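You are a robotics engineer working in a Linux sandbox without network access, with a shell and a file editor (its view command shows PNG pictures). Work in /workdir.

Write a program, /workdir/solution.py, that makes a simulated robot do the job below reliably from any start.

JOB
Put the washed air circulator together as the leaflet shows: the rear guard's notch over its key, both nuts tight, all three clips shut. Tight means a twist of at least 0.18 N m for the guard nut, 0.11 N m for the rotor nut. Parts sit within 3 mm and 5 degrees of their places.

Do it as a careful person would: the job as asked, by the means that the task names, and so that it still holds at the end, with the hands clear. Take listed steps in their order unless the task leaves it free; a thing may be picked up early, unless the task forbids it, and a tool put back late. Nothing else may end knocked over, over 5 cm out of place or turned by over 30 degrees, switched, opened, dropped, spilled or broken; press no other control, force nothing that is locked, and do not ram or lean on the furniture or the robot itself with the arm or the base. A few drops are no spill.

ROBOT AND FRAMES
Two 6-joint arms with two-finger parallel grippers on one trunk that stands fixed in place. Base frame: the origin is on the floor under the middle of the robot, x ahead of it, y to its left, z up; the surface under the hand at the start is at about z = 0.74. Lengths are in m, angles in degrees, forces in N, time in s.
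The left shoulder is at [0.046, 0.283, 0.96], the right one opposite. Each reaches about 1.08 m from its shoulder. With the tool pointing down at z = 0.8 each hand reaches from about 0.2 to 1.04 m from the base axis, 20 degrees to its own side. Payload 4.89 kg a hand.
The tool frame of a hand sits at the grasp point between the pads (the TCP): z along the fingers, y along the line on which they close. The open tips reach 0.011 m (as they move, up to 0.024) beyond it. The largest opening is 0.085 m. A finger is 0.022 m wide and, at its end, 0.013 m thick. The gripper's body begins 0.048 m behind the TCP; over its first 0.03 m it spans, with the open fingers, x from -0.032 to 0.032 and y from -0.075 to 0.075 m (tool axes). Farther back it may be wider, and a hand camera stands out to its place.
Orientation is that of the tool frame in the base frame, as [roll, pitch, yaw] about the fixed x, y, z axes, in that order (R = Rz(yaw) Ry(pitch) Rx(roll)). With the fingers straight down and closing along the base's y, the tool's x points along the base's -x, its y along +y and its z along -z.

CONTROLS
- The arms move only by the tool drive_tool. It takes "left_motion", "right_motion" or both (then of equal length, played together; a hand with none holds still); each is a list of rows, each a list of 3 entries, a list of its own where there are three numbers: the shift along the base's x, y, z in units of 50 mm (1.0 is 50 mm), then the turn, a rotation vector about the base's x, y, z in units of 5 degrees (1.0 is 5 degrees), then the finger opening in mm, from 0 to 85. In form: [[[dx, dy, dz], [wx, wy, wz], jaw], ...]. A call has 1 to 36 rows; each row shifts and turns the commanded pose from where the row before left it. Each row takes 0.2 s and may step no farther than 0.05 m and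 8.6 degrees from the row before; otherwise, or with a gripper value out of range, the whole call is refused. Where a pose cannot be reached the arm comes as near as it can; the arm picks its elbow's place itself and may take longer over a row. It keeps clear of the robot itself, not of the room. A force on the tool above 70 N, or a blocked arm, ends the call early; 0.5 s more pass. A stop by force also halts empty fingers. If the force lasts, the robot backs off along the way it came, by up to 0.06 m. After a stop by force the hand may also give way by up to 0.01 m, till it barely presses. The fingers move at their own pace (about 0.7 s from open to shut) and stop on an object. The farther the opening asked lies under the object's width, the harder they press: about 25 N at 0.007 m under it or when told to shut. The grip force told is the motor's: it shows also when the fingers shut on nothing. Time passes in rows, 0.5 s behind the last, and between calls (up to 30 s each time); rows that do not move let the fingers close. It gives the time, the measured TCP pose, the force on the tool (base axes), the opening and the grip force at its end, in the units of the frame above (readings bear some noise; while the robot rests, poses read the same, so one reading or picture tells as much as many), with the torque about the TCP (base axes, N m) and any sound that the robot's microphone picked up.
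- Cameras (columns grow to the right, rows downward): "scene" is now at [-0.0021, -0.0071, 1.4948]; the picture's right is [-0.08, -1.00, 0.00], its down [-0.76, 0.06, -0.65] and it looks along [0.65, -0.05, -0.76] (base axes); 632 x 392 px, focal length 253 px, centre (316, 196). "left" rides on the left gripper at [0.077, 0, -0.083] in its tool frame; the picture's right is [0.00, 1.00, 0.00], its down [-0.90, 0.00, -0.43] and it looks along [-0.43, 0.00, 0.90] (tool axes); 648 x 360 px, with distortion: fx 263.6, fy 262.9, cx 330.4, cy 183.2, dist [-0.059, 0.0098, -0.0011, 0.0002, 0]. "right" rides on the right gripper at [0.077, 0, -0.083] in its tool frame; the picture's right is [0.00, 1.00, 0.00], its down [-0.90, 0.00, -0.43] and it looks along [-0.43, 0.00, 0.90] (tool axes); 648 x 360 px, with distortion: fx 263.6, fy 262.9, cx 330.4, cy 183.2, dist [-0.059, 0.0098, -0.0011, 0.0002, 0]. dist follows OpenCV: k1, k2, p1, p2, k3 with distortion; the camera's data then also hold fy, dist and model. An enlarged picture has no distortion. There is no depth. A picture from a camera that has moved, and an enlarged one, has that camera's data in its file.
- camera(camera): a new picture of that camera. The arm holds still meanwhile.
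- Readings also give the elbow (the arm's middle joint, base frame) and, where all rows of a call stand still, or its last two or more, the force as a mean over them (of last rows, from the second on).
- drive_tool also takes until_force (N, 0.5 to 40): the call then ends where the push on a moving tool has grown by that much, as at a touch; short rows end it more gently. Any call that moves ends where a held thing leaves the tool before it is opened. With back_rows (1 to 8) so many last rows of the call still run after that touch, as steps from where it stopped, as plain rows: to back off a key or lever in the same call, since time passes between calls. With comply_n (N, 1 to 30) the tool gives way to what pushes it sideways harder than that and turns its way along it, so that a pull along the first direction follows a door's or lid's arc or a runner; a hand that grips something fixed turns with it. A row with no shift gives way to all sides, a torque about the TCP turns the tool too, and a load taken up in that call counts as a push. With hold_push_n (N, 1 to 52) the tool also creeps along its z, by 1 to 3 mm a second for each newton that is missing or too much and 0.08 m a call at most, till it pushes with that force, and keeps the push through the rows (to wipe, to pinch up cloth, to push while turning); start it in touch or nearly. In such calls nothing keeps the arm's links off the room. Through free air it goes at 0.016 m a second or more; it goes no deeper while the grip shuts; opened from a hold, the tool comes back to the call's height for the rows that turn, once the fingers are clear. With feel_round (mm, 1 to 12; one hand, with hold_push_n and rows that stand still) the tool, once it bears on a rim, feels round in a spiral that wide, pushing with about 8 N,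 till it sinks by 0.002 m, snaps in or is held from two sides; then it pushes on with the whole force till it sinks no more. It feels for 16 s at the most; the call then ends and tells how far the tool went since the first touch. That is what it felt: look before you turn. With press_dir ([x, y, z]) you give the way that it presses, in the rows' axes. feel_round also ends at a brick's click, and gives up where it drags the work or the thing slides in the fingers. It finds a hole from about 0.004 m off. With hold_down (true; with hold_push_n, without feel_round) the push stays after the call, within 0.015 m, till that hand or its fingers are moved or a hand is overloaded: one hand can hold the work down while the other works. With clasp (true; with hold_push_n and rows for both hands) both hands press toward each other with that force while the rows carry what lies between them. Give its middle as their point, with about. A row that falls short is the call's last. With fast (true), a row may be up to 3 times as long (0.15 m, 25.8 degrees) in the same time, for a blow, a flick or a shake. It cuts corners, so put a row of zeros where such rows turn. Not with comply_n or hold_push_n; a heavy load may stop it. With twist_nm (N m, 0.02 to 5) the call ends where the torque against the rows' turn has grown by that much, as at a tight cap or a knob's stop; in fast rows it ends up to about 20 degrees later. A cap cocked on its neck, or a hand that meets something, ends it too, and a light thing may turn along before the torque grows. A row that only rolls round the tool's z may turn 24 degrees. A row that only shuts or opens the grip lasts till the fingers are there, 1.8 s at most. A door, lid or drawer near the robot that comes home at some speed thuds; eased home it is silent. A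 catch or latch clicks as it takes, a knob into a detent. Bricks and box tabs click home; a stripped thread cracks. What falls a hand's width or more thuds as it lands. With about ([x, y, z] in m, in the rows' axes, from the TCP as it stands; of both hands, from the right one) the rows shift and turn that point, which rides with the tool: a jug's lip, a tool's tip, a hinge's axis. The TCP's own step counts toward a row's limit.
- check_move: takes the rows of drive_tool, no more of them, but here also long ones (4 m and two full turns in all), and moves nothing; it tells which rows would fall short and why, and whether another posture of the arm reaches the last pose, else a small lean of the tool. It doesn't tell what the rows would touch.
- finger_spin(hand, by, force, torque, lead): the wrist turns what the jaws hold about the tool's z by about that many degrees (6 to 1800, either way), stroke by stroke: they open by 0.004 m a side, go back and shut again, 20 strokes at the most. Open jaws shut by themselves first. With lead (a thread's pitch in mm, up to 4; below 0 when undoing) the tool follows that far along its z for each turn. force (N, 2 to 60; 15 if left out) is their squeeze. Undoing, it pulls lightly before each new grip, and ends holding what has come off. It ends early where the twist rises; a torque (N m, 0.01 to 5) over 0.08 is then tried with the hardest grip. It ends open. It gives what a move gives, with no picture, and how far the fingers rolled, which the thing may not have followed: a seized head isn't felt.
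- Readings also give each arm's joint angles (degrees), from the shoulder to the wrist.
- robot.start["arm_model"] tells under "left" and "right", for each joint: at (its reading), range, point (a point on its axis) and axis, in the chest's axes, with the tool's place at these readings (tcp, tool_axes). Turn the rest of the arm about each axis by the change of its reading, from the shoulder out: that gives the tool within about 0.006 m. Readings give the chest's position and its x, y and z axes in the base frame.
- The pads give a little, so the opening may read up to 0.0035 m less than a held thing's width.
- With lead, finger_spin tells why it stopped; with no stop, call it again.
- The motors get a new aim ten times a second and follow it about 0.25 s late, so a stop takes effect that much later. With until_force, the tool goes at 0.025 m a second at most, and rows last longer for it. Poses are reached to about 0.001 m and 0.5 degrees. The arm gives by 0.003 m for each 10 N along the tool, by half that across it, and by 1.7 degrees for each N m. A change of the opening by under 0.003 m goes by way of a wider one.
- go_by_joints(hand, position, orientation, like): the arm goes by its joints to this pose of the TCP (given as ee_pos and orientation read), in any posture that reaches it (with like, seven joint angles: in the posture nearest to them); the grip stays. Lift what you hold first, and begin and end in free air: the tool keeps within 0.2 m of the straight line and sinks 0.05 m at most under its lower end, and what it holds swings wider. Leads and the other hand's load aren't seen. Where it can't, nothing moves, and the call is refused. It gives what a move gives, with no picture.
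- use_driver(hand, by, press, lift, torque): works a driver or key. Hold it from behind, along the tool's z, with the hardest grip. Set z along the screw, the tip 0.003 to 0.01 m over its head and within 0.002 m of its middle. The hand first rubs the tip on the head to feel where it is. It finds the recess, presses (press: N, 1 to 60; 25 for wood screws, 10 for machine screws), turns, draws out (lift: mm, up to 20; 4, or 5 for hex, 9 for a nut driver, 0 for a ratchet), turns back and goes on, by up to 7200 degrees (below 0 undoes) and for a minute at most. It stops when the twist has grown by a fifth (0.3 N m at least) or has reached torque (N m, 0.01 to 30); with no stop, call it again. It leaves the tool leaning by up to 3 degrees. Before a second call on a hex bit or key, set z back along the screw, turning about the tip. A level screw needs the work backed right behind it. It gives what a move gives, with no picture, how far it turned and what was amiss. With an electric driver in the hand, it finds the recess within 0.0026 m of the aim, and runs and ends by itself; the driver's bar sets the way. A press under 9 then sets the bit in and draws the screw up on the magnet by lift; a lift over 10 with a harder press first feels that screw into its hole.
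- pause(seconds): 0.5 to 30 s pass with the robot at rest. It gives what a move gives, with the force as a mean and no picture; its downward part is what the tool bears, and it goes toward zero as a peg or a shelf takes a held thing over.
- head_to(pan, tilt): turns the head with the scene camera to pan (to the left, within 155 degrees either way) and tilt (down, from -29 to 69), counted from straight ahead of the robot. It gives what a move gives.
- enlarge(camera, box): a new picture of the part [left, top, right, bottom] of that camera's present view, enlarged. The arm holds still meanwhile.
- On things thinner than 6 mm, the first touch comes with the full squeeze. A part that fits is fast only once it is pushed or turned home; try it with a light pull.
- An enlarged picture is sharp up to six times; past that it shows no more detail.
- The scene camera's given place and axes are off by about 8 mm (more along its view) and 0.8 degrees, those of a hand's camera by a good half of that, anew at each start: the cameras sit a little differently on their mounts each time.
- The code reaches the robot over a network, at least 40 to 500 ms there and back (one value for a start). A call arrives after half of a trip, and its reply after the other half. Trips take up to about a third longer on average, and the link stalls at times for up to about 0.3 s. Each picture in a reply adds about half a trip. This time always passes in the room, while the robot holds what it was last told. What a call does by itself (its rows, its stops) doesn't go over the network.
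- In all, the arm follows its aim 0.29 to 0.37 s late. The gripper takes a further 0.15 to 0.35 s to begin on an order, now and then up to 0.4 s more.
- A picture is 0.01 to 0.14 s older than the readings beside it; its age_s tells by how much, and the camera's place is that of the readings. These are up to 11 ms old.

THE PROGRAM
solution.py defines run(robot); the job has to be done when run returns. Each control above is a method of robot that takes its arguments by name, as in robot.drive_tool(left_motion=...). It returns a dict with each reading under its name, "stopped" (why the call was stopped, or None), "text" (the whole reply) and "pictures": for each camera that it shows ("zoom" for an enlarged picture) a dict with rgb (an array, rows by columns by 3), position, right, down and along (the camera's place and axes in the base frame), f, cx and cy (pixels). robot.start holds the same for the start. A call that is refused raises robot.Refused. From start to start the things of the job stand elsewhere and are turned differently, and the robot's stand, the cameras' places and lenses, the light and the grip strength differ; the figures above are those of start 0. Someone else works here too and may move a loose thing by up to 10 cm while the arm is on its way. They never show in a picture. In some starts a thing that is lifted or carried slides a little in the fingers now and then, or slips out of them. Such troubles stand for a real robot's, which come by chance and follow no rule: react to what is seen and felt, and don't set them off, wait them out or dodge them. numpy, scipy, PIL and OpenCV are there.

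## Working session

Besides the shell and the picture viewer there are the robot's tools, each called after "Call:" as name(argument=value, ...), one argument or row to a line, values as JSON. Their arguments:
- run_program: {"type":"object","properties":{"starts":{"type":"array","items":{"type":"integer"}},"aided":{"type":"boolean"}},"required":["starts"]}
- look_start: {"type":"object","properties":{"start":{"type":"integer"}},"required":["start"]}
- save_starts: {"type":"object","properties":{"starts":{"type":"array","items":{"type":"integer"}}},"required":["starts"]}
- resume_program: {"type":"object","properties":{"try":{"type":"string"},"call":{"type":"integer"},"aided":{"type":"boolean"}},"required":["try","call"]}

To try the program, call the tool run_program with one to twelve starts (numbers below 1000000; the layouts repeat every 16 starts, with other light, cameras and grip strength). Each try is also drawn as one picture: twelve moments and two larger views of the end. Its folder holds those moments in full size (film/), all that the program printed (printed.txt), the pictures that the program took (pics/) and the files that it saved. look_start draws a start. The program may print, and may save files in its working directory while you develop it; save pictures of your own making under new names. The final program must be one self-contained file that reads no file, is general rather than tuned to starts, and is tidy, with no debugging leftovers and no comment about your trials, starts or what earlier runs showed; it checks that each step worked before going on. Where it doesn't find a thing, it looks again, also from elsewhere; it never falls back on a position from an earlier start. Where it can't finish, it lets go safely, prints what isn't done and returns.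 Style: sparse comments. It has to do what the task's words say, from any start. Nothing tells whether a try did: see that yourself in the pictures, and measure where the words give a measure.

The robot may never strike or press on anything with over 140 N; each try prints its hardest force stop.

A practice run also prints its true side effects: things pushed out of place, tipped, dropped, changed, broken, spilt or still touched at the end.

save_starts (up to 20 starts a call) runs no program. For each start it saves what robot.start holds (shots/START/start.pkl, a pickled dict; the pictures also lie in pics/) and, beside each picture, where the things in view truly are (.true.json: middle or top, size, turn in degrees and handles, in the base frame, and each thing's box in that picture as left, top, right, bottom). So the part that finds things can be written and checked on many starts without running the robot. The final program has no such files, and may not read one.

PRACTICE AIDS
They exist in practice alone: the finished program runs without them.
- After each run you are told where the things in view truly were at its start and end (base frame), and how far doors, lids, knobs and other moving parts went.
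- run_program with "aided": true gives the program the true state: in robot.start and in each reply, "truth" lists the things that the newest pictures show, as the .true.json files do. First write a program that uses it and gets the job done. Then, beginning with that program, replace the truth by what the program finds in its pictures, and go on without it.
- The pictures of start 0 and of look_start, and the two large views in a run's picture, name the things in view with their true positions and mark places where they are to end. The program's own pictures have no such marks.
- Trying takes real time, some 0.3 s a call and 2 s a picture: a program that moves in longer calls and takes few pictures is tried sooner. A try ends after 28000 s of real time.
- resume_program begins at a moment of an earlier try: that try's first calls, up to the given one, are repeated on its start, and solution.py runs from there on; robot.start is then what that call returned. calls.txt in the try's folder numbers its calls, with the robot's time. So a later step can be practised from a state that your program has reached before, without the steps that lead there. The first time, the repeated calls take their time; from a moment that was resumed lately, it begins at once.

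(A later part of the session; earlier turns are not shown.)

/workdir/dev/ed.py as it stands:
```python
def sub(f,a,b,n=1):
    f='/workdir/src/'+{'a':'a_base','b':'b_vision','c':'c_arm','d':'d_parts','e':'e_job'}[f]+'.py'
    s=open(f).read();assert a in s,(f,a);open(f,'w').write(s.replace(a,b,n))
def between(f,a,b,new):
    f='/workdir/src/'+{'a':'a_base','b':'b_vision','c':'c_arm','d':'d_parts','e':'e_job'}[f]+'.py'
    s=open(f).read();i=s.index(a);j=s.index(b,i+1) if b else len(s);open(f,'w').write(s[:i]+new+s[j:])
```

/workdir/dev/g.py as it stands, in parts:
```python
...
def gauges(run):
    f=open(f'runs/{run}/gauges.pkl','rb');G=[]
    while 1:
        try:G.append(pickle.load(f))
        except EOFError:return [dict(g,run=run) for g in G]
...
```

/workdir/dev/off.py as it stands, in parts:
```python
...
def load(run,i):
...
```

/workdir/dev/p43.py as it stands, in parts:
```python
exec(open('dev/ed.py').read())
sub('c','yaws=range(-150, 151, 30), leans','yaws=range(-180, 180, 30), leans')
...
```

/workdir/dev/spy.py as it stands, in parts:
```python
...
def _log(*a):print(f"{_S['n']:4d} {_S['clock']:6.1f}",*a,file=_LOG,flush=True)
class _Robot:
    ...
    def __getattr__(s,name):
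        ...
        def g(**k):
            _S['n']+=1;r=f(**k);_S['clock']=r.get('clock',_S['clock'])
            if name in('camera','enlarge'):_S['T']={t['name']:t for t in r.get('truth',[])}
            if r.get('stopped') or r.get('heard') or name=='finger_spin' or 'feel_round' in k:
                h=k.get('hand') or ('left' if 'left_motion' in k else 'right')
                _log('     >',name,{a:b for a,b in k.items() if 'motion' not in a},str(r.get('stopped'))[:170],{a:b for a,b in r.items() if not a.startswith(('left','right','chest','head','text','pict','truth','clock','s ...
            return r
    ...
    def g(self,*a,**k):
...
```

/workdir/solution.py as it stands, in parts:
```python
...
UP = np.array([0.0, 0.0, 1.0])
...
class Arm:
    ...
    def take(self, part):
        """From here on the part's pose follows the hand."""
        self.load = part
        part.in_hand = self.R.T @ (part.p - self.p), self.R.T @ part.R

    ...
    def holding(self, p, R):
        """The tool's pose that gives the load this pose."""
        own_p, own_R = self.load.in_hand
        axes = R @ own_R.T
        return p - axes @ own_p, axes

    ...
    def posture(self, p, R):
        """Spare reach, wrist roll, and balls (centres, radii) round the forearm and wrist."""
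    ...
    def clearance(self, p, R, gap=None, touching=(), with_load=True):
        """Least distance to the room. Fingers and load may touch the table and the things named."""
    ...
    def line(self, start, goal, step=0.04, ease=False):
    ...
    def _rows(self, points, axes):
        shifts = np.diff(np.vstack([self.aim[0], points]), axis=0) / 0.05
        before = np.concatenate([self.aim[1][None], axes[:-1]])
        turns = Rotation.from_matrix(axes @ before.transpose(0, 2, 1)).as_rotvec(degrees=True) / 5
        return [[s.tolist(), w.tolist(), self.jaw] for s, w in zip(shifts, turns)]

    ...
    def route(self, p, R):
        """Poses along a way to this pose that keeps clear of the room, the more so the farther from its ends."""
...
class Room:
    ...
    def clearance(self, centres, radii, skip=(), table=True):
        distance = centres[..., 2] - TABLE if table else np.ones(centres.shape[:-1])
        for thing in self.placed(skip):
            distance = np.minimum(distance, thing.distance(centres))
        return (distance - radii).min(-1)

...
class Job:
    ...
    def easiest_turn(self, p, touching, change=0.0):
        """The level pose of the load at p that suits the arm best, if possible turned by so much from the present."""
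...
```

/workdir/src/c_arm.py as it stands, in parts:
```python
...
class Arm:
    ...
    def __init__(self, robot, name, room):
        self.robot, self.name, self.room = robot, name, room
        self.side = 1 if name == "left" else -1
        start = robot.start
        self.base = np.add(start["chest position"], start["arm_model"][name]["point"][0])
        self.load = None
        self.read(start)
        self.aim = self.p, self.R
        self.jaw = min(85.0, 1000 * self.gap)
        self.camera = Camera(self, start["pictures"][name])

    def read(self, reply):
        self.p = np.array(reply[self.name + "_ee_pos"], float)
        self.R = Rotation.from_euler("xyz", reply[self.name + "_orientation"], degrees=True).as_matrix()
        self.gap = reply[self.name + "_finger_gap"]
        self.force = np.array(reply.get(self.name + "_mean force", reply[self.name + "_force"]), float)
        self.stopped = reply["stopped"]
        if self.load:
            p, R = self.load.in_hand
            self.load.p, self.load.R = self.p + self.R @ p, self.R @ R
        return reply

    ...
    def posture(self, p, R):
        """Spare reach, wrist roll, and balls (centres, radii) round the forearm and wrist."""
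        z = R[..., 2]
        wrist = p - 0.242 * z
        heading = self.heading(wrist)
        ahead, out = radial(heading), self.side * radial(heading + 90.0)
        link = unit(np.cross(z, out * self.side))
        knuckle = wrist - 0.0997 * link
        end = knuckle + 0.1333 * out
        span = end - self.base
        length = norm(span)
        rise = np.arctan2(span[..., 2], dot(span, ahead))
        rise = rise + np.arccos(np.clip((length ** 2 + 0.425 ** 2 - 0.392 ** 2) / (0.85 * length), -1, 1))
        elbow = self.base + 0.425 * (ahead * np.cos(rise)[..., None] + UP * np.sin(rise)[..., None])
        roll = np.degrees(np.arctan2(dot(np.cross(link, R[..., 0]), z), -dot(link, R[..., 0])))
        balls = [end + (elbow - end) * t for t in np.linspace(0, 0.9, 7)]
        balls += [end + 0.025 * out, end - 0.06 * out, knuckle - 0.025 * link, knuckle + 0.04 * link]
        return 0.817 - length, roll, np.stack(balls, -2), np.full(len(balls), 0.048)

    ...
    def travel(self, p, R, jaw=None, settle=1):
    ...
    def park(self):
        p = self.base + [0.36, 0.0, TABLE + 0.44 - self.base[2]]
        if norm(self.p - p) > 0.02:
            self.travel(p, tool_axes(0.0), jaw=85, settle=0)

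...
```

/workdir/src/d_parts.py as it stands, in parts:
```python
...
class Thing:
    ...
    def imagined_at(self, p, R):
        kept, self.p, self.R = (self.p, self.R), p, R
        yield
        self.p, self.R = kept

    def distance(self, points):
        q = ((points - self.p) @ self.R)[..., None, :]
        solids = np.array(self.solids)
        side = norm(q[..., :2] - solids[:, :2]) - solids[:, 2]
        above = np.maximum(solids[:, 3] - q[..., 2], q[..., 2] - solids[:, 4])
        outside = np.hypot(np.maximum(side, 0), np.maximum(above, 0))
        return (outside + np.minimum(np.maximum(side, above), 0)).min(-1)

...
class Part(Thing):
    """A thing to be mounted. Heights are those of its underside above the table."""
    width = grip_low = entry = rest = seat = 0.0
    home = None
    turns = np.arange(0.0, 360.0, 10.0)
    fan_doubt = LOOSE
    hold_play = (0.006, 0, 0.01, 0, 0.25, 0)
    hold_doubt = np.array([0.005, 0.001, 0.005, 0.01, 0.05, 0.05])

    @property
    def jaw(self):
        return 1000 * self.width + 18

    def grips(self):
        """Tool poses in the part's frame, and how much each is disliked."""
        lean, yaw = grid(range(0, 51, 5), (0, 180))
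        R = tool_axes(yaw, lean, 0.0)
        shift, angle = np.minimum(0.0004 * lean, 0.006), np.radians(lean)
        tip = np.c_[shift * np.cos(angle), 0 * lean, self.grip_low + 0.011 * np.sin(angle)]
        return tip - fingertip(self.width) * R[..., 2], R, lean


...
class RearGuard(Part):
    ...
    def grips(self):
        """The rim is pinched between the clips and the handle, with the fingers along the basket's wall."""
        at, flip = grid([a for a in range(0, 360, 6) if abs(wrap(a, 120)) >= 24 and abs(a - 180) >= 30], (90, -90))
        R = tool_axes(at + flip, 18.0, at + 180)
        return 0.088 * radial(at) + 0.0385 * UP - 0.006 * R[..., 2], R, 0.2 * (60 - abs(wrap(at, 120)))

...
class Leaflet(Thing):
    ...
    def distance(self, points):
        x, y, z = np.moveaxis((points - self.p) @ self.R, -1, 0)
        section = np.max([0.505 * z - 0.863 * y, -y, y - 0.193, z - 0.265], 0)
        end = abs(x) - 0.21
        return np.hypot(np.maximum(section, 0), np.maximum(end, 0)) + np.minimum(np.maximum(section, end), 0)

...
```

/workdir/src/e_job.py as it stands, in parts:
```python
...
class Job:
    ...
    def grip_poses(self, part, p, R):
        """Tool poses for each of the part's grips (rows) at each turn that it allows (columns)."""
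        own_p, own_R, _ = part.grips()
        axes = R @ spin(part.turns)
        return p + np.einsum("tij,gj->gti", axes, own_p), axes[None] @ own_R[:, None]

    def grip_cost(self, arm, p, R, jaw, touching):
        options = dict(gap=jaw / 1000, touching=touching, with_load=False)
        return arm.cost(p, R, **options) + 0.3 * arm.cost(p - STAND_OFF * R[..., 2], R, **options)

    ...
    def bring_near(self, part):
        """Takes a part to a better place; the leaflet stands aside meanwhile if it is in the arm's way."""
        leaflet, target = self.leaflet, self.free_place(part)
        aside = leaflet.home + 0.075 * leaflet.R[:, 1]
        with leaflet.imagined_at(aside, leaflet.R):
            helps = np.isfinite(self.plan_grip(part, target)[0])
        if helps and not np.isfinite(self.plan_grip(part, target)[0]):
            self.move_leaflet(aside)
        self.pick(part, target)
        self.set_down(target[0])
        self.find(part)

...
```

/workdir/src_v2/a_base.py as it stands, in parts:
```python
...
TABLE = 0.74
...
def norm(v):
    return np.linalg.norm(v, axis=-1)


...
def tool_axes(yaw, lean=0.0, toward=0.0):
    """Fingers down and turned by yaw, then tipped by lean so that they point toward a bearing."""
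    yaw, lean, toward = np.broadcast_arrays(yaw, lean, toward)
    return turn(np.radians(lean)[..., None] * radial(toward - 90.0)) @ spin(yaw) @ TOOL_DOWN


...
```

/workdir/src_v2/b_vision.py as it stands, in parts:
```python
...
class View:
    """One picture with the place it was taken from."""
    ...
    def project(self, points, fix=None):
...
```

```bash
cd /workdir; cat build.py; cat runs/036_start86/printed.txt | head; python3 - <<'E'
exec(open('dev/g.py').read().split("if __name__")[0])
G={g['n']:g for g in gauges('036_start86')}
for n in (150,155,158,163):
    v=G[n]['view'];print(n,v['tool_p']*1e3,Rotation.from_matrix(v['tool_R']).as_euler('xyz',degrees=True),v['tool_R'][:,2]*100)
E
python3 dev/g.py 036_start86:155,158,163,223
```

```text
import sys,glob,base64,re,pickle
src='\n\n'.join(open(f).read().rstrip('\n')+'\n' for f in sorted(glob.glob('src/[a-z]_*.py')))
if len(sys.argv)>1:
    res=None;last=None
    for a in sys.argv[2:]:
        if a.endswith('.pkl'):res=base64.b64encode(open(a,'rb').read()).decode();print('resume call',pickle.load(open(a,'rb'))['n'])
        else:last=int(a)
    names=[n for n in re.findall(r'    def (\w+)\(self',src[src.index('class Job'):]) if n not in('__init__','use','at_fan','watcher','grip_poses','grip_cost','seat_pose','steps','clip_path','glance','circle','outlooks','shift_fan','retreat','easiest_turn','gauge_fan','check_hold','persist','mark','centre_fan','look_at','effort','inspect_fan','make_room','approach','pick','place','check_fan','let_go','mount','ease_on','tighten','shut_clips','inspect','hover','view_clips','clip_swing') and not n.startswith('_')]
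    src+=f'\n_RESUME={res!r};_LAST={last};_WRAP={names!r}\n'+open('dev/spy.py').read()
open('solution.py','w').write(src)
compile(src,'solution.py','exec')
Looking again, because the rotor is out of reach.
Looking again, because the rotor is out of reach.
Looking again, because no table was felt under the rotor.
The air circulator is assembled.
150 [1012.6  137.8  831.3] [-180.    45.  -175.4] [ 70.5   5.6 -70.7]
155 [1063.3  134.   810.7] [-179.9   45.  -175.4] [ 70.4   5.6 -70.8]
158 [346.5 122.7 811.3] [180.   44.  154.5] [ 62.8 -29.8 -71.9]
163 [567.6 127.7 782.2] [-179.9   46.8  163.2] [ 69.8 -21.2 -68.4]
```

View /workdir/pics/m.png

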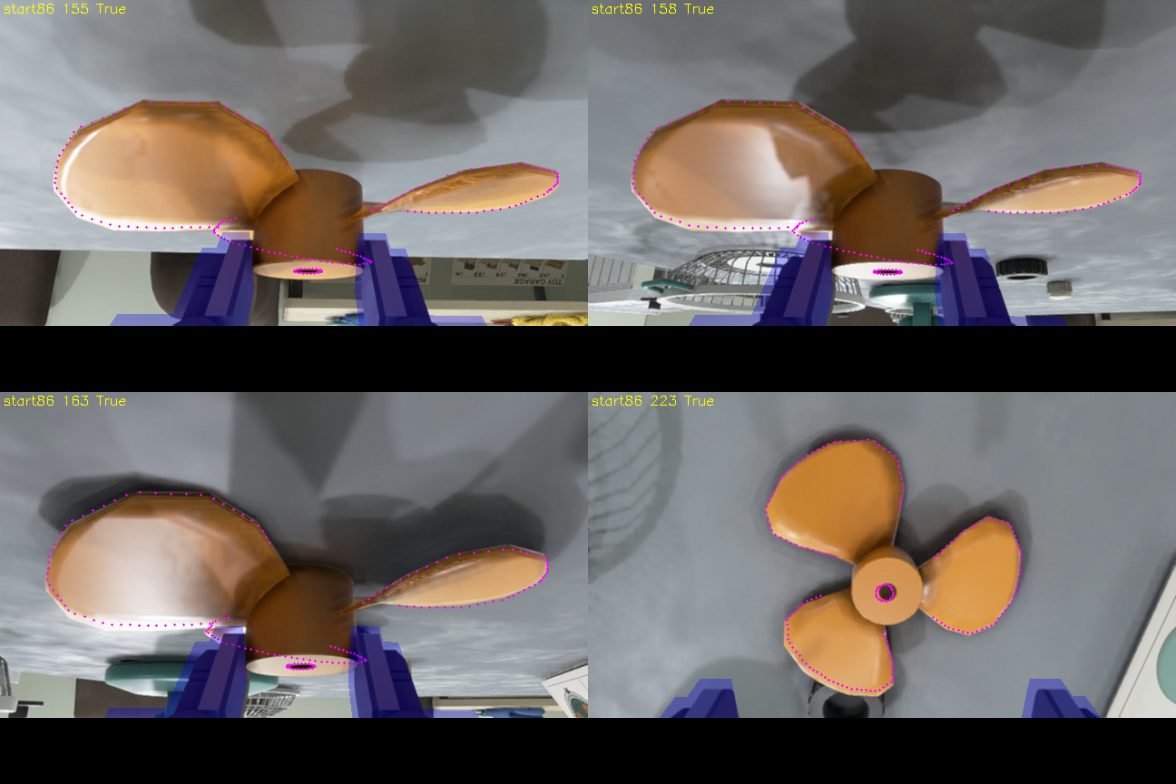

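View /workdir/runs/036_start86/film.png

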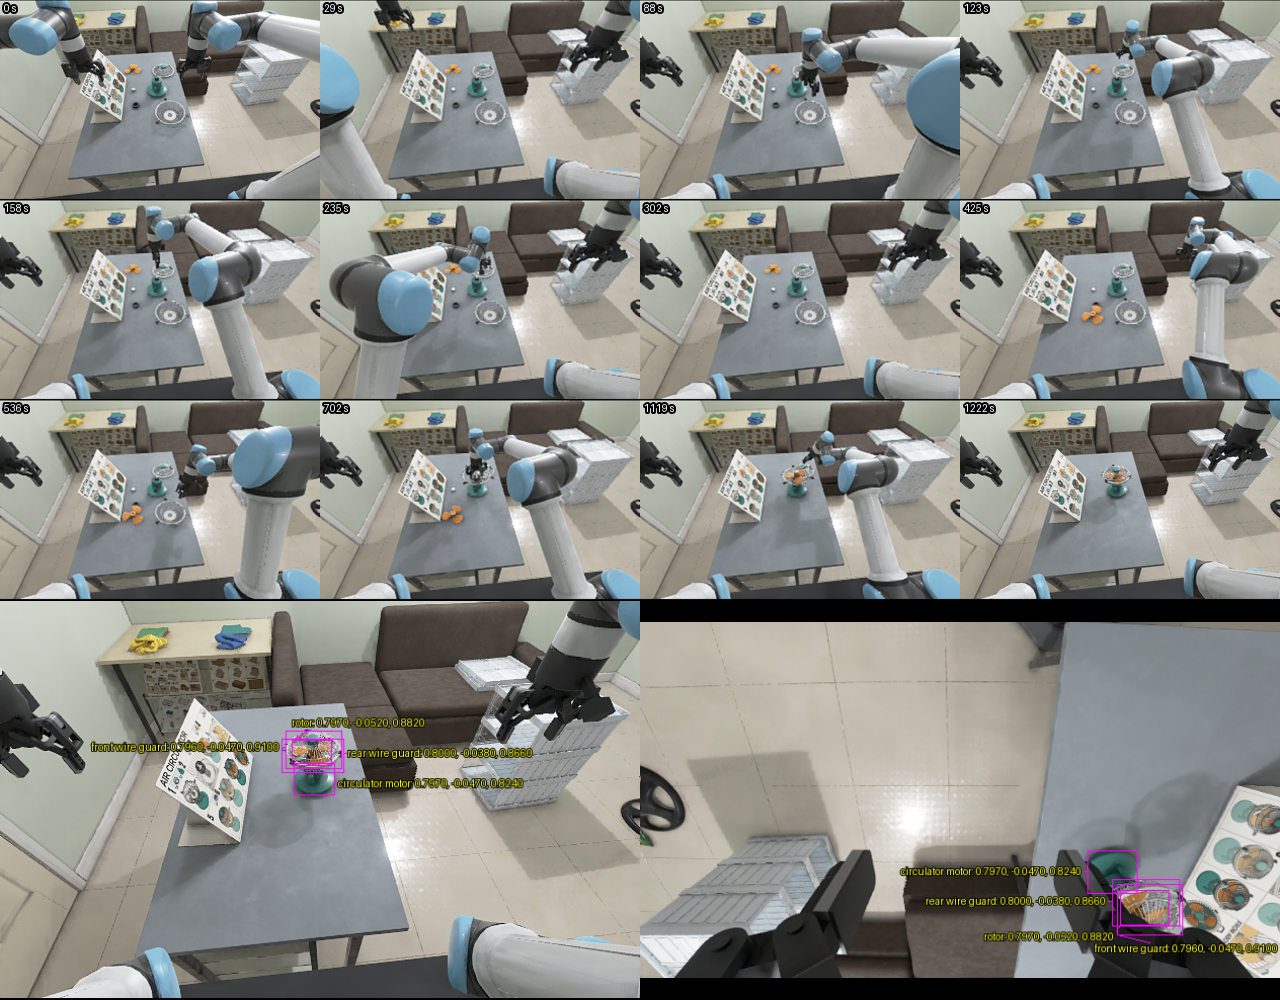

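```bash
cd /workdir; python3 - <<'E'
exec(open('dev/g.py').read().split("if __name__")[0])
G={g['n']:g for g in gauges('036_start86')}
job=load('036_start86',1)
arm=job.arms[0];part=job.rotor
job.leaflet.p=np.array([.7596,.2774,.74])
g=G[158];v=g['view']
arm.p,arm.R=v['tool_p'],v['tool_R'];arm.gap=.0358;arm.jaw=0
part.p,part.R=g['p'],g['R'];arm.take(part)
R=job.easiest_turn(np.array([.36,.12,.74]),[part])
arm.p,arm.R=arm.holding(np.array([.36,.12,.737]),R);arm.aim=arm.p,arm.R
part.p=np.array([.36,.12,.737])
print(arm.posture(arm.p,arm.R)[:2],arm.base)
home=np.array([1.0754,.1419,.74])
R=job.easiest_turn(home,[part])
way=arm.route(*arm.holding(home+.03*UP,R))
for w in way:print(w[0]*1e3,Rotation.from_matrix(w[1]).as_euler('xyz',degrees=True),arm.posture(*w)[:2])
legs=[]
for leg in zip(way, way[1:]):
    room = arm.clearance(*arm.line(*leg, 0.012)).min()
    legs.append(arm.line(*leg, np.clip(room, 0.012, 0.025), True))
rows=arm._rows(*map(np.concatenate, zip(*legs)))
print(len(rows))
open('solution.py','w').write(f'''
rows={rows!r}
def run(robot):
    print(robot.start["text"][:1500])
    print(robot.check_move(left_motion=rows[:36])["text"])
    r=robot.drive_tool(left_motion=rows[:36]);print(r["stopped"],r["text"][:1500])
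''')
E
```

```text
Traceback (most recent call last):
  File "<stdin>", line 9, in <module>
  File "<string>", line 1353, in easiest_turn
AttributeError: 'NoneType' object has no attribute 'yaw'
```

Call:
resume_program(
  try="036_start86",
  call=160,
  aided=true,
)

```text
start 86: the program ran to its end; ended at 351 s after 0 calls; force stops 0; side effects: deskfan rotor is still touched; picture: runs/037_start86/film.png
truly, at the start (base frame, m): circulator motor middle [0.798, -0.046, 0.824], turned -18.0 degrees; rear wire guard middle [0.55, -0.11, 0.761], turned 99.0 degrees; rotor middle [1.079, 0.137, 0.754], turned -105.0 degrees; front wire guard middle [1.028, -0.118, 0.769], turned -174.0 degrees; guard nut middle [0.665, 0.109, 0.748], turned -53.0 degrees; rotor nut middle [0.814, 0.129, 0.751], turned -154.0 degrees; left guard clip middle [0.52, -0.208, 0.777], turned to -0.0 degrees (shut 90.0, open 0.0); lower guard clip middle [0.666, -0.092, 0.777], turned to -0.0 degrees (shut 90.0, open 0.0); right guard clip middle [0.492, -0.024, 0.777], turned to -0.0 degrees (shut 90.0, open 0.0); leaflet middle [0.759, 0.288, 0.873], turned -1.0 degrees
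truly, at the end (base frame, m): circulator motor middle [0.798, -0.046, 0.824], turned -18.0 degrees; rear wire guard middle [0.55, -0.11, 0.761], turned 99.0 degrees; rotor middle [0.36, 0.114, 0.755], turned -135.0 degrees; front wire guard middle [1.028, -0.118, 0.769], turned -174.0 degrees; guard nut middle [0.665, 0.109, 0.748], turned -53.0 degrees; rotor nut middle [0.814, 0.129, 0.751], turned -154.0 degrees; right guard clip middle [0.492, -0.024, 0.777], turned to -0.0 degrees (shut 90.0, open 0.0); left guard clip middle [0.52, -0.208, 0.777], turned to -0.0 degrees (shut 90.0, open 0.0); lower guard clip middle [0.666, -0.092, 0.777], turned to -0.0 degrees (shut 90.0, open 0.0)
truly, parts that move: left guard clip turns from 90 (shut) to 0 (open) degrees: -0 at the start, -0 to -0 on the way, -0 at the end; lower guard clip turns from 90 (shut) to 0 (open) degrees: -0 at the start, -0 to -0 on the way, -0 at the end; right guard clip turns from 90 (shut) to 0 (open) degrees: -0 at the start, -0 to -0 on the way, -0 at the end
Traceback (most recent call last):
  File "solution.py", line 1788, in run
    try:_run(r)
        ~~~~^^^
  File "solution.py", line 1659, in run
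    job = Job(robot)
  File "solution.py", line 1065, in __init__
    self.arms = [Arm(robot, name, self.room) for name in ("left", "right")]
                 ~~~^^^^^^^^^^^^^^^^^^^^^^^^
  File "solution.py", line 447, in __init__
    self.camera = Camera(self, start["pictures"][name])
                               ~~~~~~~~~~~~~~~~~^^^^^^
KeyError: 'left'
```

```bash
cd /workdir; cat > /tmp/t.py <<'E'
exec(open('dev/g.py').read().split("if __name__")[0])
G={g['n']:g for g in gauges('036_start86')}
job=load('036_start86',1)
arm=job.arm=job.arms[0];part=job.rotor
job.leaflet.p=np.array([.7596,.2774,.74])
g=G[158];v=g['view']
arm.p,arm.R=v['tool_p'],v['tool_R'];arm.gap=.0358;arm.jaw=0
part.p,part.R=g['p'],g['R'];arm.take(part)
R=job.easiest_turn(np.array([.36,.12,.74]),[part])
arm.p,arm.R=arm.holding(np.array([.36,.12,.737]),R);arm.aim=arm.p,arm.R
part.p=np.array([.36,.12,.737])
print(arm.posture(arm.p,arm.R)[:2],arm.base)
home=np.array([1.0754,.1419,.74])
R=job.easiest_turn(home,[part])
way=arm.route(*arm.holding(home+.03*UP,R))
for w in way:print(w[0]*1e3,Rotation.from_matrix(w[1]).as_euler('xyz',degrees=True),arm.posture(*w)[:2])
legs=[]
for leg in zip(way, way[1:]):
    room = arm.clearance(*arm.line(*leg, 0.012)).min()
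    legs.append(arm.line(*leg, np.clip(room, 0.012, 0.025), True))
rows=arm._rows(*map(np.concatenate, zip(*legs)))
print(len(rows))
open('solution.py','w').write(f'''
rows={rows!r}
def run(robot):
    print(robot.start["text"][:1500])
    print(robot.check_move(left_motion=rows[:36])["text"])
    r=robot.drive_tool(left_motion=rows[:36]);print(r["stopped"],r["text"][:1500])
''')
E
python3 /tmp/t.py
```

```text
(np.float64(0.6450452311843315), np.float64(1.881144859710655)) [0.1 0.4 1. ]
[348.6 124.  778.3] [-179.6   44.5  154.9] (np.float64(0.6450452311843315), np.float64(1.881144859710655))
[348.6 124.  880. ] [-179.6   44.5  154.9] (np.float64(0.662673369775556), np.float64(1.881144859710655))
[1063.6  139.6  880. ] [-179.6   44.5 -175.1] (np.float64(0.014728140589109096), np.float64(11.191587031101676))
[1063.6  139.6  811.3] [-179.6   44.5 -175.1] (np.float64(0.013823305023258348), np.float64(11.191587031101676))
[1063.6  139.6  811.3] [-179.6   44.5 -175.1] (np.float64(0.013823305023258348), np.float64(11.191587031101676))
56
```

Call:
resume_program(
  try="036_start86",
  call=160,
)

```text
start 86: the program ran to its end; ended at 354 s after 2 calls; force stops 0; side effects: deskfan rotor is still touched; picture: runs/038_start86/film.png
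truly, at the start (base frame, m): circulator motor middle [0.798, -0.046, 0.824], turned -18.0 degrees; rear wire guard middle [0.55, -0.11, 0.761], turned 99.0 degrees; rotor middle [1.079, 0.137, 0.754], turned -105.0 degrees; front wire guard middle [1.028, -0.118, 0.769], turned -174.0 degrees; guard nut middle [0.665, 0.109, 0.748], turned -53.0 degrees; rotor nut middle [0.814, 0.129, 0.751], turned -154.0 degrees; left guard clip middle [0.52, -0.208, 0.777], turned to -0.0 degrees (shut 90.0, open 0.0); lower guard clip middle [0.666, -0.092, 0.777], turned to -0.0 degrees (shut 90.0, open 0.0); right guard clip middle [0.492, -0.024, 0.777], turned to -0.0 degrees (shut 90.0, open 0.0); leaflet middle [0.759, 0.288, 0.873], turned -1.0 degrees
truly, at the end (base frame, m): circulator motor middle [0.798, -0.046, 0.824], turned -18.0 degrees; rear wire guard middle [0.55, -0.11, 0.761], turned 99.0 degrees; rotor middle [0.36, 0.114, 0.813], turned -135.0 degrees; front wire guard middle [1.028, -0.118, 0.769], turned -174.0 degrees; guard nut middle [0.665, 0.109, 0.748], turned -53.0 degrees; rotor nut middle [0.814, 0.129, 0.751], turned -154.0 degrees; right guard clip middle [0.492, -0.024, 0.777], turned to -0.0 degrees (shut 90.0, open 0.0); left guard clip middle [0.52, -0.208, 0.777], turned to -0.0 degrees (shut 90.0, open 0.0); lower guard clip middle [0.666, -0.092, 0.777], turned to -0.0 degrees (shut 90.0, open 0.0)
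truly, parts that move: left guard clip turns from 90 (shut) to 0 (open) degrees: -0 at the start, -0 to -0 on the way, -0 at the end; lower guard clip turns from 90 (shut) to 0 (open) degrees: -0 at the start, -0 to -0 on the way, -0 at the end; right guard clip turns from 90 (shut) to 0 (open) degrees: -0 at the start, -0 to -0 on the way, -0 at the end
clock: 351.3
left_ee_pos: [0.3484, 0.1243, 0.7824]
left_orientation: [-179.4, 44.6, 155.0]
left_force: [-0.2, 0.3, -1.4]
left_mean force: [-0.03, 0.12, -0.47]
left_ft_torque: [-0.01, 0.0, 0.01]
left_finger_gap: 0.0358
left_grasp_force: 32.2
left_joint angles: [27.6, 49.2, 0.0, 156.5, 250.3, 91.2, 1.8]
left_elbow: [0.3398, 0.2652, 1.2423]
right_ee_pos: [0.4195, -0.4208, 1.1811]
right_orientation: [179.9, 0.0, -179.8]
right_force: [-0.3, -0.4, 0.0]
right_mean force: [0.09, 0.0, 0.27]
right_ft_torque: [0.0, -0.01, 0.0]
right_finger_gap: 0.0849
right_grasp_force: 0.0
right_joint angles: [-22.1, -21.0, 0.0, 101.2, 80.1, 89.9, -22.3]
right_elbow: [-0.0784, -0.3589, 1.3555]
left joints allow a turn about the tool's z of: [170.0, -170.0]
chest position: [0.0001, -0.0001, 0.9601]
chest axes: [[1.0, 0.0, 0.0], [0.0, 1.0, 0.0], [0.0, 0.0, 1.0]]
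head pan, tilt: [-5.8, 47.0]
left hand would fall short: row 8, 9, 10, 11, 12 (row 8: the arm would meet the robot's body; short by 0.008 m and 0.0 degrees; another posture of the arm reaches the last pose)
None clock: 353.7
left_ee_pos: [0.3479, 0.1245, 0.8404]
left_orientation: [-179.4, 44.6, 155.0]
left_force: [0.7, -0.4, -0.2]
left_ft_torque: [0.0, 0.02, 0.03]
left_finger_gap: 0.0358
left_grasp_force: 32.7
left_joint angles: [27.5, 29.4, 0.0, 159.1, 233.0, 91.2, 1.8]
left_elbow: [0.2413, 0.3166, 1.3306]
left hand out of reach, approached as far as the arm can: row 8 (row 8: the arm would meet the robot's body; short by 0.01 m and 0.0 degrees)
right_ee_pos: [0.4195, -0.4207, 1.1811]
right_orientation: [179.9, 0.0, -179.8]
right_force: [0.2, 0.1, 0.3]
right_ft_torque: [-0.05, 0.02, -0.01]
right_finger_gap: 0.0849
right_grasp_force: 0.1
right_joint angles: [-22.1, -21.0, 0.0, 101.2, 80.1, 89.9, -22.3]
right_elbow: [-0.0784, -0.3589, 1.3555]
left joints allow a turn about the tool's z of: [170.0, -170.0]
chest position: [0.0001, -0.0001, 0.9601]
chest axes: [[1.0, 0.0, 0.0], [0.0, 1.0, 0.0], [0.0, 0.0, 1.0]]
head pan, tilt: [-5.8, 47.0]
```

```bash
cd /workdir; cat dev/plan2.py; cat > /tmp/t.py <<'E'
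exec(open('dev/g.py').read().split("if __name__")[0])
job=load('036_start86',1)
part=job.rotor;L=job.leaflet
print(L.p*1e3,L.yaw,part.p*1e3)
for d in (0,.05,.075,.1):
  for dx in (0,-.08,.08):
    with L.imagined_at(L.home+d*L.R[:,1]+dx*L.R[:,0],L.R):
        out=[]
        for arm in job.arms:
            p,R=job.grip_poses(part,part.p,part.R)
            c=job.grip_cost(arm,p,R,part.jaw,[part])
            i=np.unravel_index(c.argmin(),c.shape)
            out.append((round(c.min()),np.isfinite(c).sum(),part.grips()[2][i[0]],round(1e3*arm.posture(p[i],R[i])[0]),round(1e3*arm.clearance(p[i],R[i],gap=part.jaw/1e3,touching=[part]))) if np.isfinite(c.min()) else None)
        print(d,dx,out)
E
python3 /tmp/t.py
```

```text
__name__='x';exec(open('dev/plan.py').read())
for s in range(16):
    job=setup(s);out=[];t0=time.time()
    for part in job.parts:
        c,arm,ix=job.plan_grip(part,job.seat_pose(part));p,R=(a[ix] for a in job.grip_poses(part,part.p,part.R))
        out.append(f'{c:4.0f}{arm.name[0]} L{tilt_of(-R):2.0f}'+('' if part is job.rear else f' >{job.effort(part):4.0f}'))
    print(f'{s:2d}',*out,f'{time.time()-t0:.1f}s',sep=' | ')
[759.3 194.3 740. ] -1.5977471919865216 [1076.1  141.8  740. ]
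0 0 [None, None]
0 -0.08 [None, None]
0 0.08 [None, None]
0.05 0 [None, None]
0.05 -0.08 [None, None]
0.05 0.08 [None, None]
0.075 0 [None, None]
0.075 -0.08 [None, None]
0.075 0.08 [None, None]
0.1 0 [(32, np.int64(3), np.float64(45.0), 12, 19), None]
0.1 -0.08 [(32, np.int64(3), np.float64(45.0), 12, 19), None]
0.1 0.08 [(32, np.int64(3), np.float64(45.0), 12, 19), None]
```

```bash
cd /workdir; cat dev/plan.py | head -30; cat > /tmp/t.py <<'E'
exec(open('dev/g.py').read().split("if __name__")[0])
job=load('036_start86',1)
part=job.rotor;L=job.leaflet;arm=job.arms[0]
for d in (.075,.09,.1):
    with L.imagined_at(L.home+d*L.R[:,1],L.R):
        p,R=job.grip_poses(part,part.p,part.R)
        sp,roll,cen,rad=arm.posture(p,R)
        ok=(sp>.004)&(abs(roll)<168)
        cl=arm.clearance(p,R,gap=part.jaw/1e3,touching=[part])
        c2=arm.clearance(p-.07*R[...,2],R,gap=part.jaw/1e3,touching=[part])
        for i in zip(*np.nonzero(ok)):
            print(d,part.grips()[2][i[0]],part.turns[i[1]],round(sp[i]*1e3),round(cl[i]*1e3),round(c2[i]*1e3),((L.distance(cen[i])-rad)*1e3).round(), (cen[i][(L.distance(cen[i])).argmin()]*1e3).round())
# table chart
import json
fs=[f for f in sorted(glob.glob('runs/036_start86/pics/*.json')) if 'true' not in f][:9]
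ims=[]
xs,ys=np.arange(1.4,0,-.002),np.arange(.8,-.6,-.002)
P=np.stack([*np.meshgrid(xs,ys,indexing='ij'),np.full((len(xs),len(ys)),.74)],-1)
for f in fs:
    j=json.load(open(f));rgb=np.array(Image.open(f[:-4]+'png').convert('RGB'))
    if 'left' not in f:continue
    v=View(job.arms[0].camera,dict(j,rgb=rgb));im=cv2.remap(rgb,v.project(P).astype(np.float32),None,1)
    for y in (.4,.5,.6):cv2.line(im,(int((.8-y)/.002),0),(int((.8-y)/.002),699),(255,0,0))
    ims.append(im)
Image.fromarray(np.hstack(ims[1:3])).save('pics/m.png')
E
python3 /tmp/t.py
```

```text
import json
exec(open('dev/off.py').read());exec(open('src/e_job.py').read())
NM={'motor':'circulator motor','rear guard':'rear wire guard','front guard':'front wire guard'}
def truth(s):
    T={}
    for k in (s,s+16):
        if k in STARTS:T=pickle.load(open(f'data/{k}.pkl','rb'))['T']
    for f in glob.glob(f'shots/{s}/pics/*.true.json'):
        d=json.load(open(f));d=d if isinstance(d,list) else d.get('things',d)
        for t in d:T[t['name']]=t
    T.setdefault('leaflet',dict(centre=[1.14,.13],yaw=-90));T.setdefault('rotor nut',dict(centre=[.928,.21],yaw=0))
    return T
def setup(s):
    T=truth(s);st=pickle.load(open(f'shots/{s}/start.pkl','rb'));job=Job(types.SimpleNamespace(start=st))
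    for t in job.room.things:
        d=T[NM.get(t.name,t.name)];t.p=np.array([*d['centre'][:2],TABLE]);t.R=spin(d['yaw']-(0 if t.name in('leaflet','rotor') else 90))
        if t is job.rear:t.p=t.p+.0095*t.R[:,0]
        if t is job.leaflet:t.p=t.p-.0965*t.R[:,1]
    return job
if __name__=='__main__':
  for s in range(16):
    job=setup(s);out=[];t0=time.time()
    for part in job.parts:
        try:
            arm,ix=job.plan_grip(part,False);job.arm=arm
            p,R=(a[ix] for a in job.grip_poses(part,part.p,part.R))
            out.append(f'{arm.name[0]} L{tilt_of(-R):.0f} sp{arm.posture(p,R)[0]*1e3:.0f} cl{arm.clearance(p,R,gap=part.jaw/1e3,touching=[part])*1e3:.0f}')
        except Trouble as e:out.append('FAIL')
        part.p,part.R=job.seat_pose(part,part.seat);job.fan.append(part)
        if 'nut' in part.name:
0.075 40.0 310.0 7 -78 -71 [-57. -52. -48. -43. -39. -34. -11. -78.  -5.  50.  70.] [869. 401. 909.]
0.075 40.0 320.0 13 -60 -48 [-39. -34. -30. -25. -20. -16.   3. -60.  13.  67.  90.] [862. 378. 906.]
0.075 40.0 330.0 14 -40 -21 [-18. -15. -11.  -8.  -4.  -1.  15. -40.  33.  87. 112.] [858. 353. 903.]
0.075 40.0 340.0 11 -17 7 [  5.   6.   7.   8.   9.  10.  22. -17.  56. 109. 135.] [859. 326. 903.]
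0.075 40.0 310.0 7 -78 -71 [-57. -52. -48. -43. -39. -34. -11. -78.  -5.  50.  70.] [869. 401. 909.]
0.075 40.0 320.0 13 -60 -48 [-39. -34. -30. -25. -20. -16.   3. -60.  13.  67.  90.] [862. 378. 906.]
0.075 45.0 300.0 5 -92 -72 [-92. -85. -79. -72. -66. -59. -16. -75. -40.  16.  35.] [869. 407. 894.]
0.075 45.0 310.0 16 -97 -72 [-75. -67. -59. -51. -44. -36.  -7. -97. -24.  31.  53.] [858. 410. 888.]
0.075 45.0 320.0 23 -77 -68 [-55. -47. -40. -32. -25. -17.   6. -77.  -3.  50.  75.] [850. 384. 884.]
0.075 45.0 330.0 24 -53 -38 [-32. -26. -20. -13.  -7.  -1.  18. -53.  20.  73.  99.] [847. 356. 882.]
0.075 45.0 340.0 20 -28 -6 [ -7.  -3.   1.   5.   9.  13.  28. -28.  45.  97. 125.] [848. 327. 882.]
0.075 45.0 350.0 12 -2 27 [ 20.  20.  20.  21.  21.  22.  32.  -2.  71. 122. 151.] [852. 297. 883.]
0.075 45.0 300.0 5 -92 -72 [-92. -85. -79. -72. -66. -59. -16. -75. -40.  16.  35.] [869. 407. 894.]
0.075 45.0 310.0 16 -97 -72 [-75. -67. -59. -51. -44. -36.  -7. -97. -24.  31.  53.] [858. 410. 888.]
0.075 45.0 320.0 23 -77 -68 [-55. -47. -40. -32. -25. -17.   6. -77.  -3.  50.  75.] [850. 384. 884.]
0.075 50.0 300.0 11 -93 -65 [-90. -91. -93. -83. -74. -64. -15. -65. -60.  -4.  15.] [748. 418. 905.]
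0.075 50.0 310.0 23 -94 -87 [-94. -83. -73. -63. -52. -42.  -8. -90. -42.  12.  36.] [848. 393. 866.]
0.075 50.0 320.0 30 -93 -88 [-71. -62. -52. -42. -32. -22.   4. -93. -20.  34.  59.] [841. 390. 862.]
0.075 50.0 330.0 31 -67 -55 [-46. -38. -29. -21. -13.  -5.  17. -67.   6.  58.  86.] [837. 360. 860.]
0.075 50.0 340.0 27 -40 -20 [-18. -13.  -7.  -1.   5.  11.  28. -40.  33.  85. 114.] [838. 327. 859.]
0.075 50.0 350.0 18 -11 16 [ 10.  13.  15.  17.  20.  22.  35. -11.  62. 112. 143.] [843. 294. 860.]
0.075 50.0 300.0 11 -93 -65 [-90. -91. -93. -83. -74. -64. -15. -65. -60.  -4.  15.] [748. 418. 905.]
0.075 50.0 310.0 23 -94 -87 [-94. -83. -73. -63. -52. -42.  -8. -90. -42.  12.  36.] [848. 393. 866.]
0.075 50.0 320.0 30 -93 -88 [-71. -62. -52. -42. -32. -22.   4. -93. -20.  34.  59.] [841. 390. 862.]
0.09 40.0 310.0 7 -66 -58 [-44. -39. -35. -31. -26. -22.  -3. -66.   8.  63.  83.] [869. 401. 909.]
0.09 40.0 320.0 13 -47 -35 [-26. -21. -17. -12.  -7.  -3.  13. -47.  26.  80. 103.] [862. 378. 906.]
0.09 40.0 330.0 14 -27 -9 [ -5.  -2.   2.   5.   9.  12.  25. -27.  46. 100. 125.] [858. 353. 903.]
0.09 40.0 340.0 11 -4 20 [ 17.  19.  20.  21.  22.  23.  33.  -4.  69. 122. 148.] [859. 326. 903.]
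0.09 40.0 310.0 7 -66 -58 [-44. -39. -35. -31. -26. -22.  -3. -66.   8.  63.  83.] [869. 401. 909.]
0.09 40.0 320.0 13 -47 -35 [-26. -21. -17. -12.  -7.  -3.  13. -47.  26.  80. 103.] [862. 378. 906.]
0.09 45.0 300.0 5 -90 -79 [-79. -72. -66. -59. -53. -46. -15. -90. -27.  29.  48.] [869. 432. 894.]
0.09 45.0 310.0 16 -84 -80 [-62. -54. -46. -39. -31. -23.   0. -84. -11.  44.  66.] [858. 410. 888.]
0.09 45.0 320.0 23 -64 -55 [-42. -35. -27. -19. -12.  -4.  16. -64.  10.  63.  88.] [850. 384. 884.]
0.09 45.0 330.0 24 -40 -25 [-19. -13.  -7.  -0.   6.  12.  29. -40.  33.  85. 112.] [847. 356. 882.]
0.09 45.0 340.0 20 -15 7 [  6.  10.  14.  18.  22.  26.  39. -15.  58. 110. 138.] [848. 327. 882.]
0.09 45.0 350.0 12 11 40 [ 33.  33.  33.  34.  34.  34.  44.  11.  84. 135. 164.] [852. 297. 883.]
0.09 45.0 300.0 5 -90 -79 [-79. -72. -66. -59. -53. -46. -15. -90. -27.  29.  48.] [869. 432. 894.]
0.09 45.0 310.0 16 -84 -80 [-62. -54. -46. -39. -31. -23.   0. -84. -11.  44.  66.] [858. 410. 888.]
0.09 45.0 320.0 23 -64 -55 [-42. -35. -27. -19. -12.  -4.  16. -64.  10.  63.  88.] [850. 384. 884.]
0.09 50.0 300.0 11 -99 -75 [-99. -89. -80. -70. -61. -51. -14. -80. -47.   8.  28.] [861. 418. 872.]
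0.09 50.0 310.0 23 -102 -81 [ -81.  -70.  -60.  -50.  -39.  -29.   -1. -102.  -29.   25.   49.] [849. 418. 866.]
0.09 50.0 320.0 30 -80 -75 [-59. -49. -39. -29. -19.  -9.  14. -80.  -7.  46.  72.] [841. 390. 862.]
0.09 50.0 330.0 31 -55 -42 [-33. -25. -16.  -8.   0.   8.  28. -55.  19.  71.  99.] [837. 360. 860.]
0.09 50.0 340.0 27 -27 -7 [ -5.   0.   6.  12.  18.  24.  39. -27.  46.  97. 127.] [838. 327. 859.]
0.09 50.0 350.0 18 2 29 [ 23.  26.  28.  30.  33.  35.  46.   2.  75. 125. 156.] [843. 294. 860.]
0.09 50.0 300.0 11 -99 -75 [-99. -89. -80. -70. -61. -51. -14. -80. -47.   8.  28.] [861. 418. 872.]
0.09 50.0 310.0 23 -102 -81 [ -81.  -70.  -60.  -50.  -39.  -29.   -1. -102.  -29.   25.   49.] [849. 418. 866.]
0.09 50.0 320.0 30 -80 -75 [-59. -49. -39. -29. -19.  -9.  14. -80.  -7.  46.  72.] [841. 390. 862.]
0.1 40.0 310.0 7 -57 -49 [-35. -31. -26. -22. -17. -13.   3. -57.  16.  72.  92.] [869. 401. 909.]
0.1 40.0 320.0 13 -39 -26 [-17. -13.  -8.  -3.   1.   6.  20. -39.  34.  89. 112.] [862. 378. 906.]
0.1 40.0 330.0 14 -18 0 [  3.   7.  10.  14.  17.  21.  33. -18.  55. 109. 133.] [858. 353. 903.]
0.1 40.0 340.0 11 5 29 [ 26.  27.  28.  30.  31.  32.  41.   5.  78. 130. 156.] [859. 326. 903.]
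0.1 40.0 310.0 7 -57 -49 [-35. -31. -26. -22. -17. -13.   3. -57.  16.  72.  92.] [869. 401. 909.]
0.1 40.0 320.0 13 -39 -26 [-17. -13.  -8.  -3.   1.   6.  20. -39.  34.  89. 112.] [862. 378. 906.]
0.1 45.0 300.0 5 -92 -71 [-70. -64. -57. -50. -44. -37. -12. -92. -18.  38.  56.] [869. 432. 894.]
0.1 45.0 310.0 16 -75 -72 [-54. -46. -38. -30. -22. -14.   7. -75.  -2.  53.  75.] [858. 410. 888.]
0.1 45.0 320.0 23 -55 -46 [-34. -26. -18. -11.  -3.   5.  23. -55.  18.  72.  96.] [850. 384. 884.]
0.1 45.0 330.0 24 -32 -17 [-10.  -4.   2.   8.  15.  21.  36. -32.  41.  94. 121.] [847. 356. 882.]
0.1 45.0 340.0 20 -7 15 [ 15.  19.  23.  26.  30.  34.  47.  -7.  66. 118. 146.] [848. 327. 882.]
0.1 45.0 350.0 12 19 49 [ 41.  42.  42.  42.  43.  43.  52.  20.  92. 144. 173.] [852. 297. 883.]
0.1 45.0 300.0 5 -92 -71 [-70. -64. -57. -50. -44. -37. -12. -92. -18.  38.  56.] [869. 432. 894.]
0.1 45.0 310.0 16 -75 -72 [-54. -46. -38. -30. -22. -14.   7. -75.  -2.  53.  75.] [858. 410. 888.]
0.1 45.0 320.0 23 -55 -46 [-34. -26. -18. -11.  -3.   5.  23. -55.  18.  72.  96.] [850. 384. 884.]
0.1 50.0 300.0 11 -90 -82 [-90. -81. -71. -62. -52. -43. -11. -90. -38.  17.  37.] [861. 418. 872.]
0.1 50.0 310.0 23 -94 -87 [-72. -62. -51. -41. -31. -20.   5. -94. -20.  34.  57.] [849. 418. 866.]
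0.1 50.0 320.0 30 -71 -66 [-50. -40. -30. -20. -11.  -1.  21. -71.   2.  55.  81.] [841. 390. 862.]
0.1 50.0 330.0 31 -46 -34 [-24. -16.  -8.   0.   9.  17.  35. -46.  27.  80. 107.] [837. 360. 860.]
0.1 50.0 340.0 27 -18 1 [  3.   9.  15.  21.  26.  32.  47. -18.  55. 106. 136.] [838. 327. 859.]
0.1 50.0 350.0 18 8 38 [ 32.  34.  37.  39.  41.  43.  54.  11.  83. 134. 164.] [843. 294. 860.]
0.1 50.0 300.0 11 -90 -82 [-90. -81. -71. -62. -52. -43. -11. -90. -38.  17.  37.] [861. 418. 872.]
0.1 50.0 310.0 23 -94 -87 [-72. -62. -51. -41. -31. -20.   5. -94. -20.  34.  57.] [849. 418. 866.]
0.1 50.0 320.0 30 -71 -66 [-50. -40. -30. -20. -11.  -1.  21. -71.   2.  55.  81.] [841. 390. 862.]
```

View /workdir/pics/m.png

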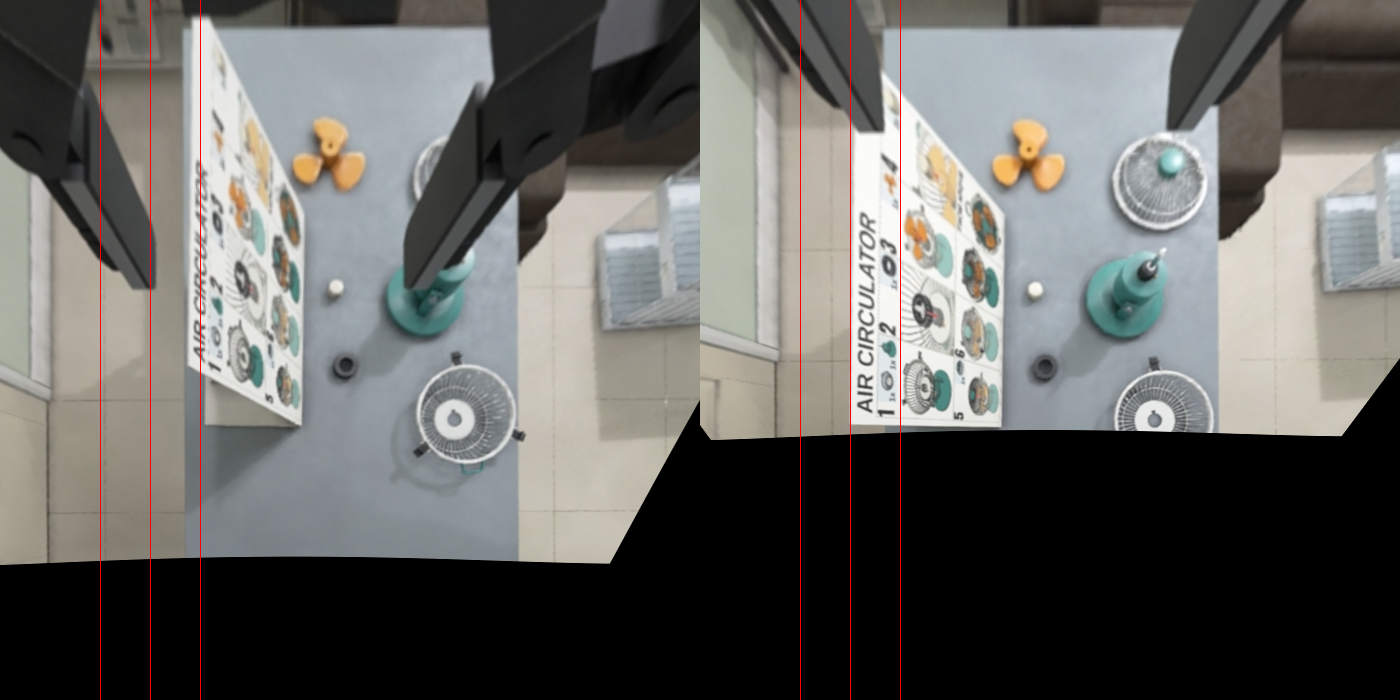

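```bash
cd /workdir; cat > /tmp/e.py <<'E'
exec(open('dev/ed.py').read())
sub('c','''        self.stopped = reply["stopped"]
''','''        self.stopped = reply["stopped"] or ("it fell short" if "out of reach" in reply["text"] else None)
''')
sub('c','''        self.load = None
        self.read(start)''','''        self.rest = np.array([self.base[0] + 0.36, self.base[1], TABLE + 0.44])
        self.load = None
        self.read(start)''')
sub('c','''        return 0.817 - length, roll,''','''        off_trunk, off_other = knuckle[..., 0] - 0.19, norm((wrist - self.rest * [1, -1, 1])[..., :2]) - 0.24
        return np.min([0.817 - length, length - 0.2, off_trunk, off_other], 0), roll,''')
sub('c','''        return np.min([0.817 - length, length - 0.2, off_trunk, off_other], 0), roll, np.stack''','''        spare = np.min([0.817 - length, length - 0.2, off_trunk, off_other], 0)
        return spare, roll, np.stack''')
sub('c','''        p = self.base + [0.36, 0.0, TABLE + 0.44 - self.base[2]]
        if norm(self.p - p) > 0.02:
            self.travel(p, tool_axes(0.0), jaw=85, settle=0)''','''        if norm(self.p - self.rest) > 0.02:
            self.travel(self.rest, tool_axes(0.0), jaw=85, settle=0)''')
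sub('d','turns = np.arange(0.0, 360.0, 10.0)\n    fan_doubt','turns = np.arange(0.0, 360.0, 5.0)\n    fan_doubt')
sub('e','leaflet.home + 0.075 * leaflet.R','leaflet.home + 0.078 * leaflet.R')
E
python3 /tmp/e.py
python3 - <<'E'
s=open('dev/spy.py').read()
s=s.replace("            if r.get('stopped') or r.get('heard')","            if 'out of reach' in r['text']:_log('!! TROUBLE short',[l for l in r['text'].split('\\n') if 'out of reach' in l])\n            if r.get('stopped') or r.get('heard')")
open('dev/spy.py','w').write(s)
E
python3 dev/plan2.py
```

```text
 0 |    6l L18 |   14r L 5 >  14 |   23l L20 >  23 |    5r L 0 >   8 |   30r L25 >  30 | 13.9s
 1 |    6l L18 |   15l L10 >  26 |   12r L 5 >  12 |   31r L15 >  31 |    0l L 0 >   0 | 13.2s
 2 |    3l L18 |   14l L10 >  15 |   16r L10 >  16 |   10r L 5 >  11 |   10r L 5 >  10 | 13.3s
 3 |    2l L18 |   22l L15 >  22 |   20r L15 >  20 |    5l L 5 >  14 |    5r L 0 >   5 | 12.6s
 4 |    2l L18 |   11l L 0 >  55 |   25r L20 >  25 |   13l L 0 >  54 |    0l L 0 >   0 | 11.9s
 5 |    7r L18 |    9r L 0 >  29 |   23r L15 >  23 |    5r L 0 >   5 |   25r L20 >  42 | 11.3s
 6 |    8r L18 |    9r L 0 >  11 |  infl L 0 > inf |   13l L10 >  30 |   40r L35 >  41 | 10.9s
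 7 |    4l L18 |   10l L 5 >  28 |   15r L10 >  15 |   31l L25 >  35 |    5l L 5 >   5 | 10.8s
 8 |    2l L18 |    4l L 0 >   7 |   30r L25 >  30 |    6l L 0 >  84 |   10l L10 >  10 | 10.9s
 9 |    3l L18 |   10l L 5 >  30 |   20r L15 >  20 |    0l L 0 >   1 |    0l L 0 >   0 | 9.8s
10 |    4l L18 |    9r L 0 >   9 |   36r L30 >  66 |    6r L 0 >  12 |   40r L35 >  40 | 10.0s
11 |    4l L18 |   10l L 5 >  16 |   20r L15 >  20 |   26l L25 >  47 |    0l L 0 >   0 | 10.1s
12 |    3l L18 |    4l L 0 >  10 |   20r L15 >  20 |    2l L 0 >  33 |    0l L 0 >   0 | 10.6s
13 |   10r L18 |    9r L 0 >   9 |   30r L25 >  35 |    5r L 0 >  24 |   35r L30 >  35 | 11.6s
14 |   10r L18 |    9r L 0 >  10 |   82r L40 > inf |    5r L 0 >   5 |   51r L45 >  86 | 13.6s
15 |    8l L18 |   34l L20 >  96 |   15r L10 >  15 |   21l L20 >  49 |    5l L 5 >   5 | 14.7s
```

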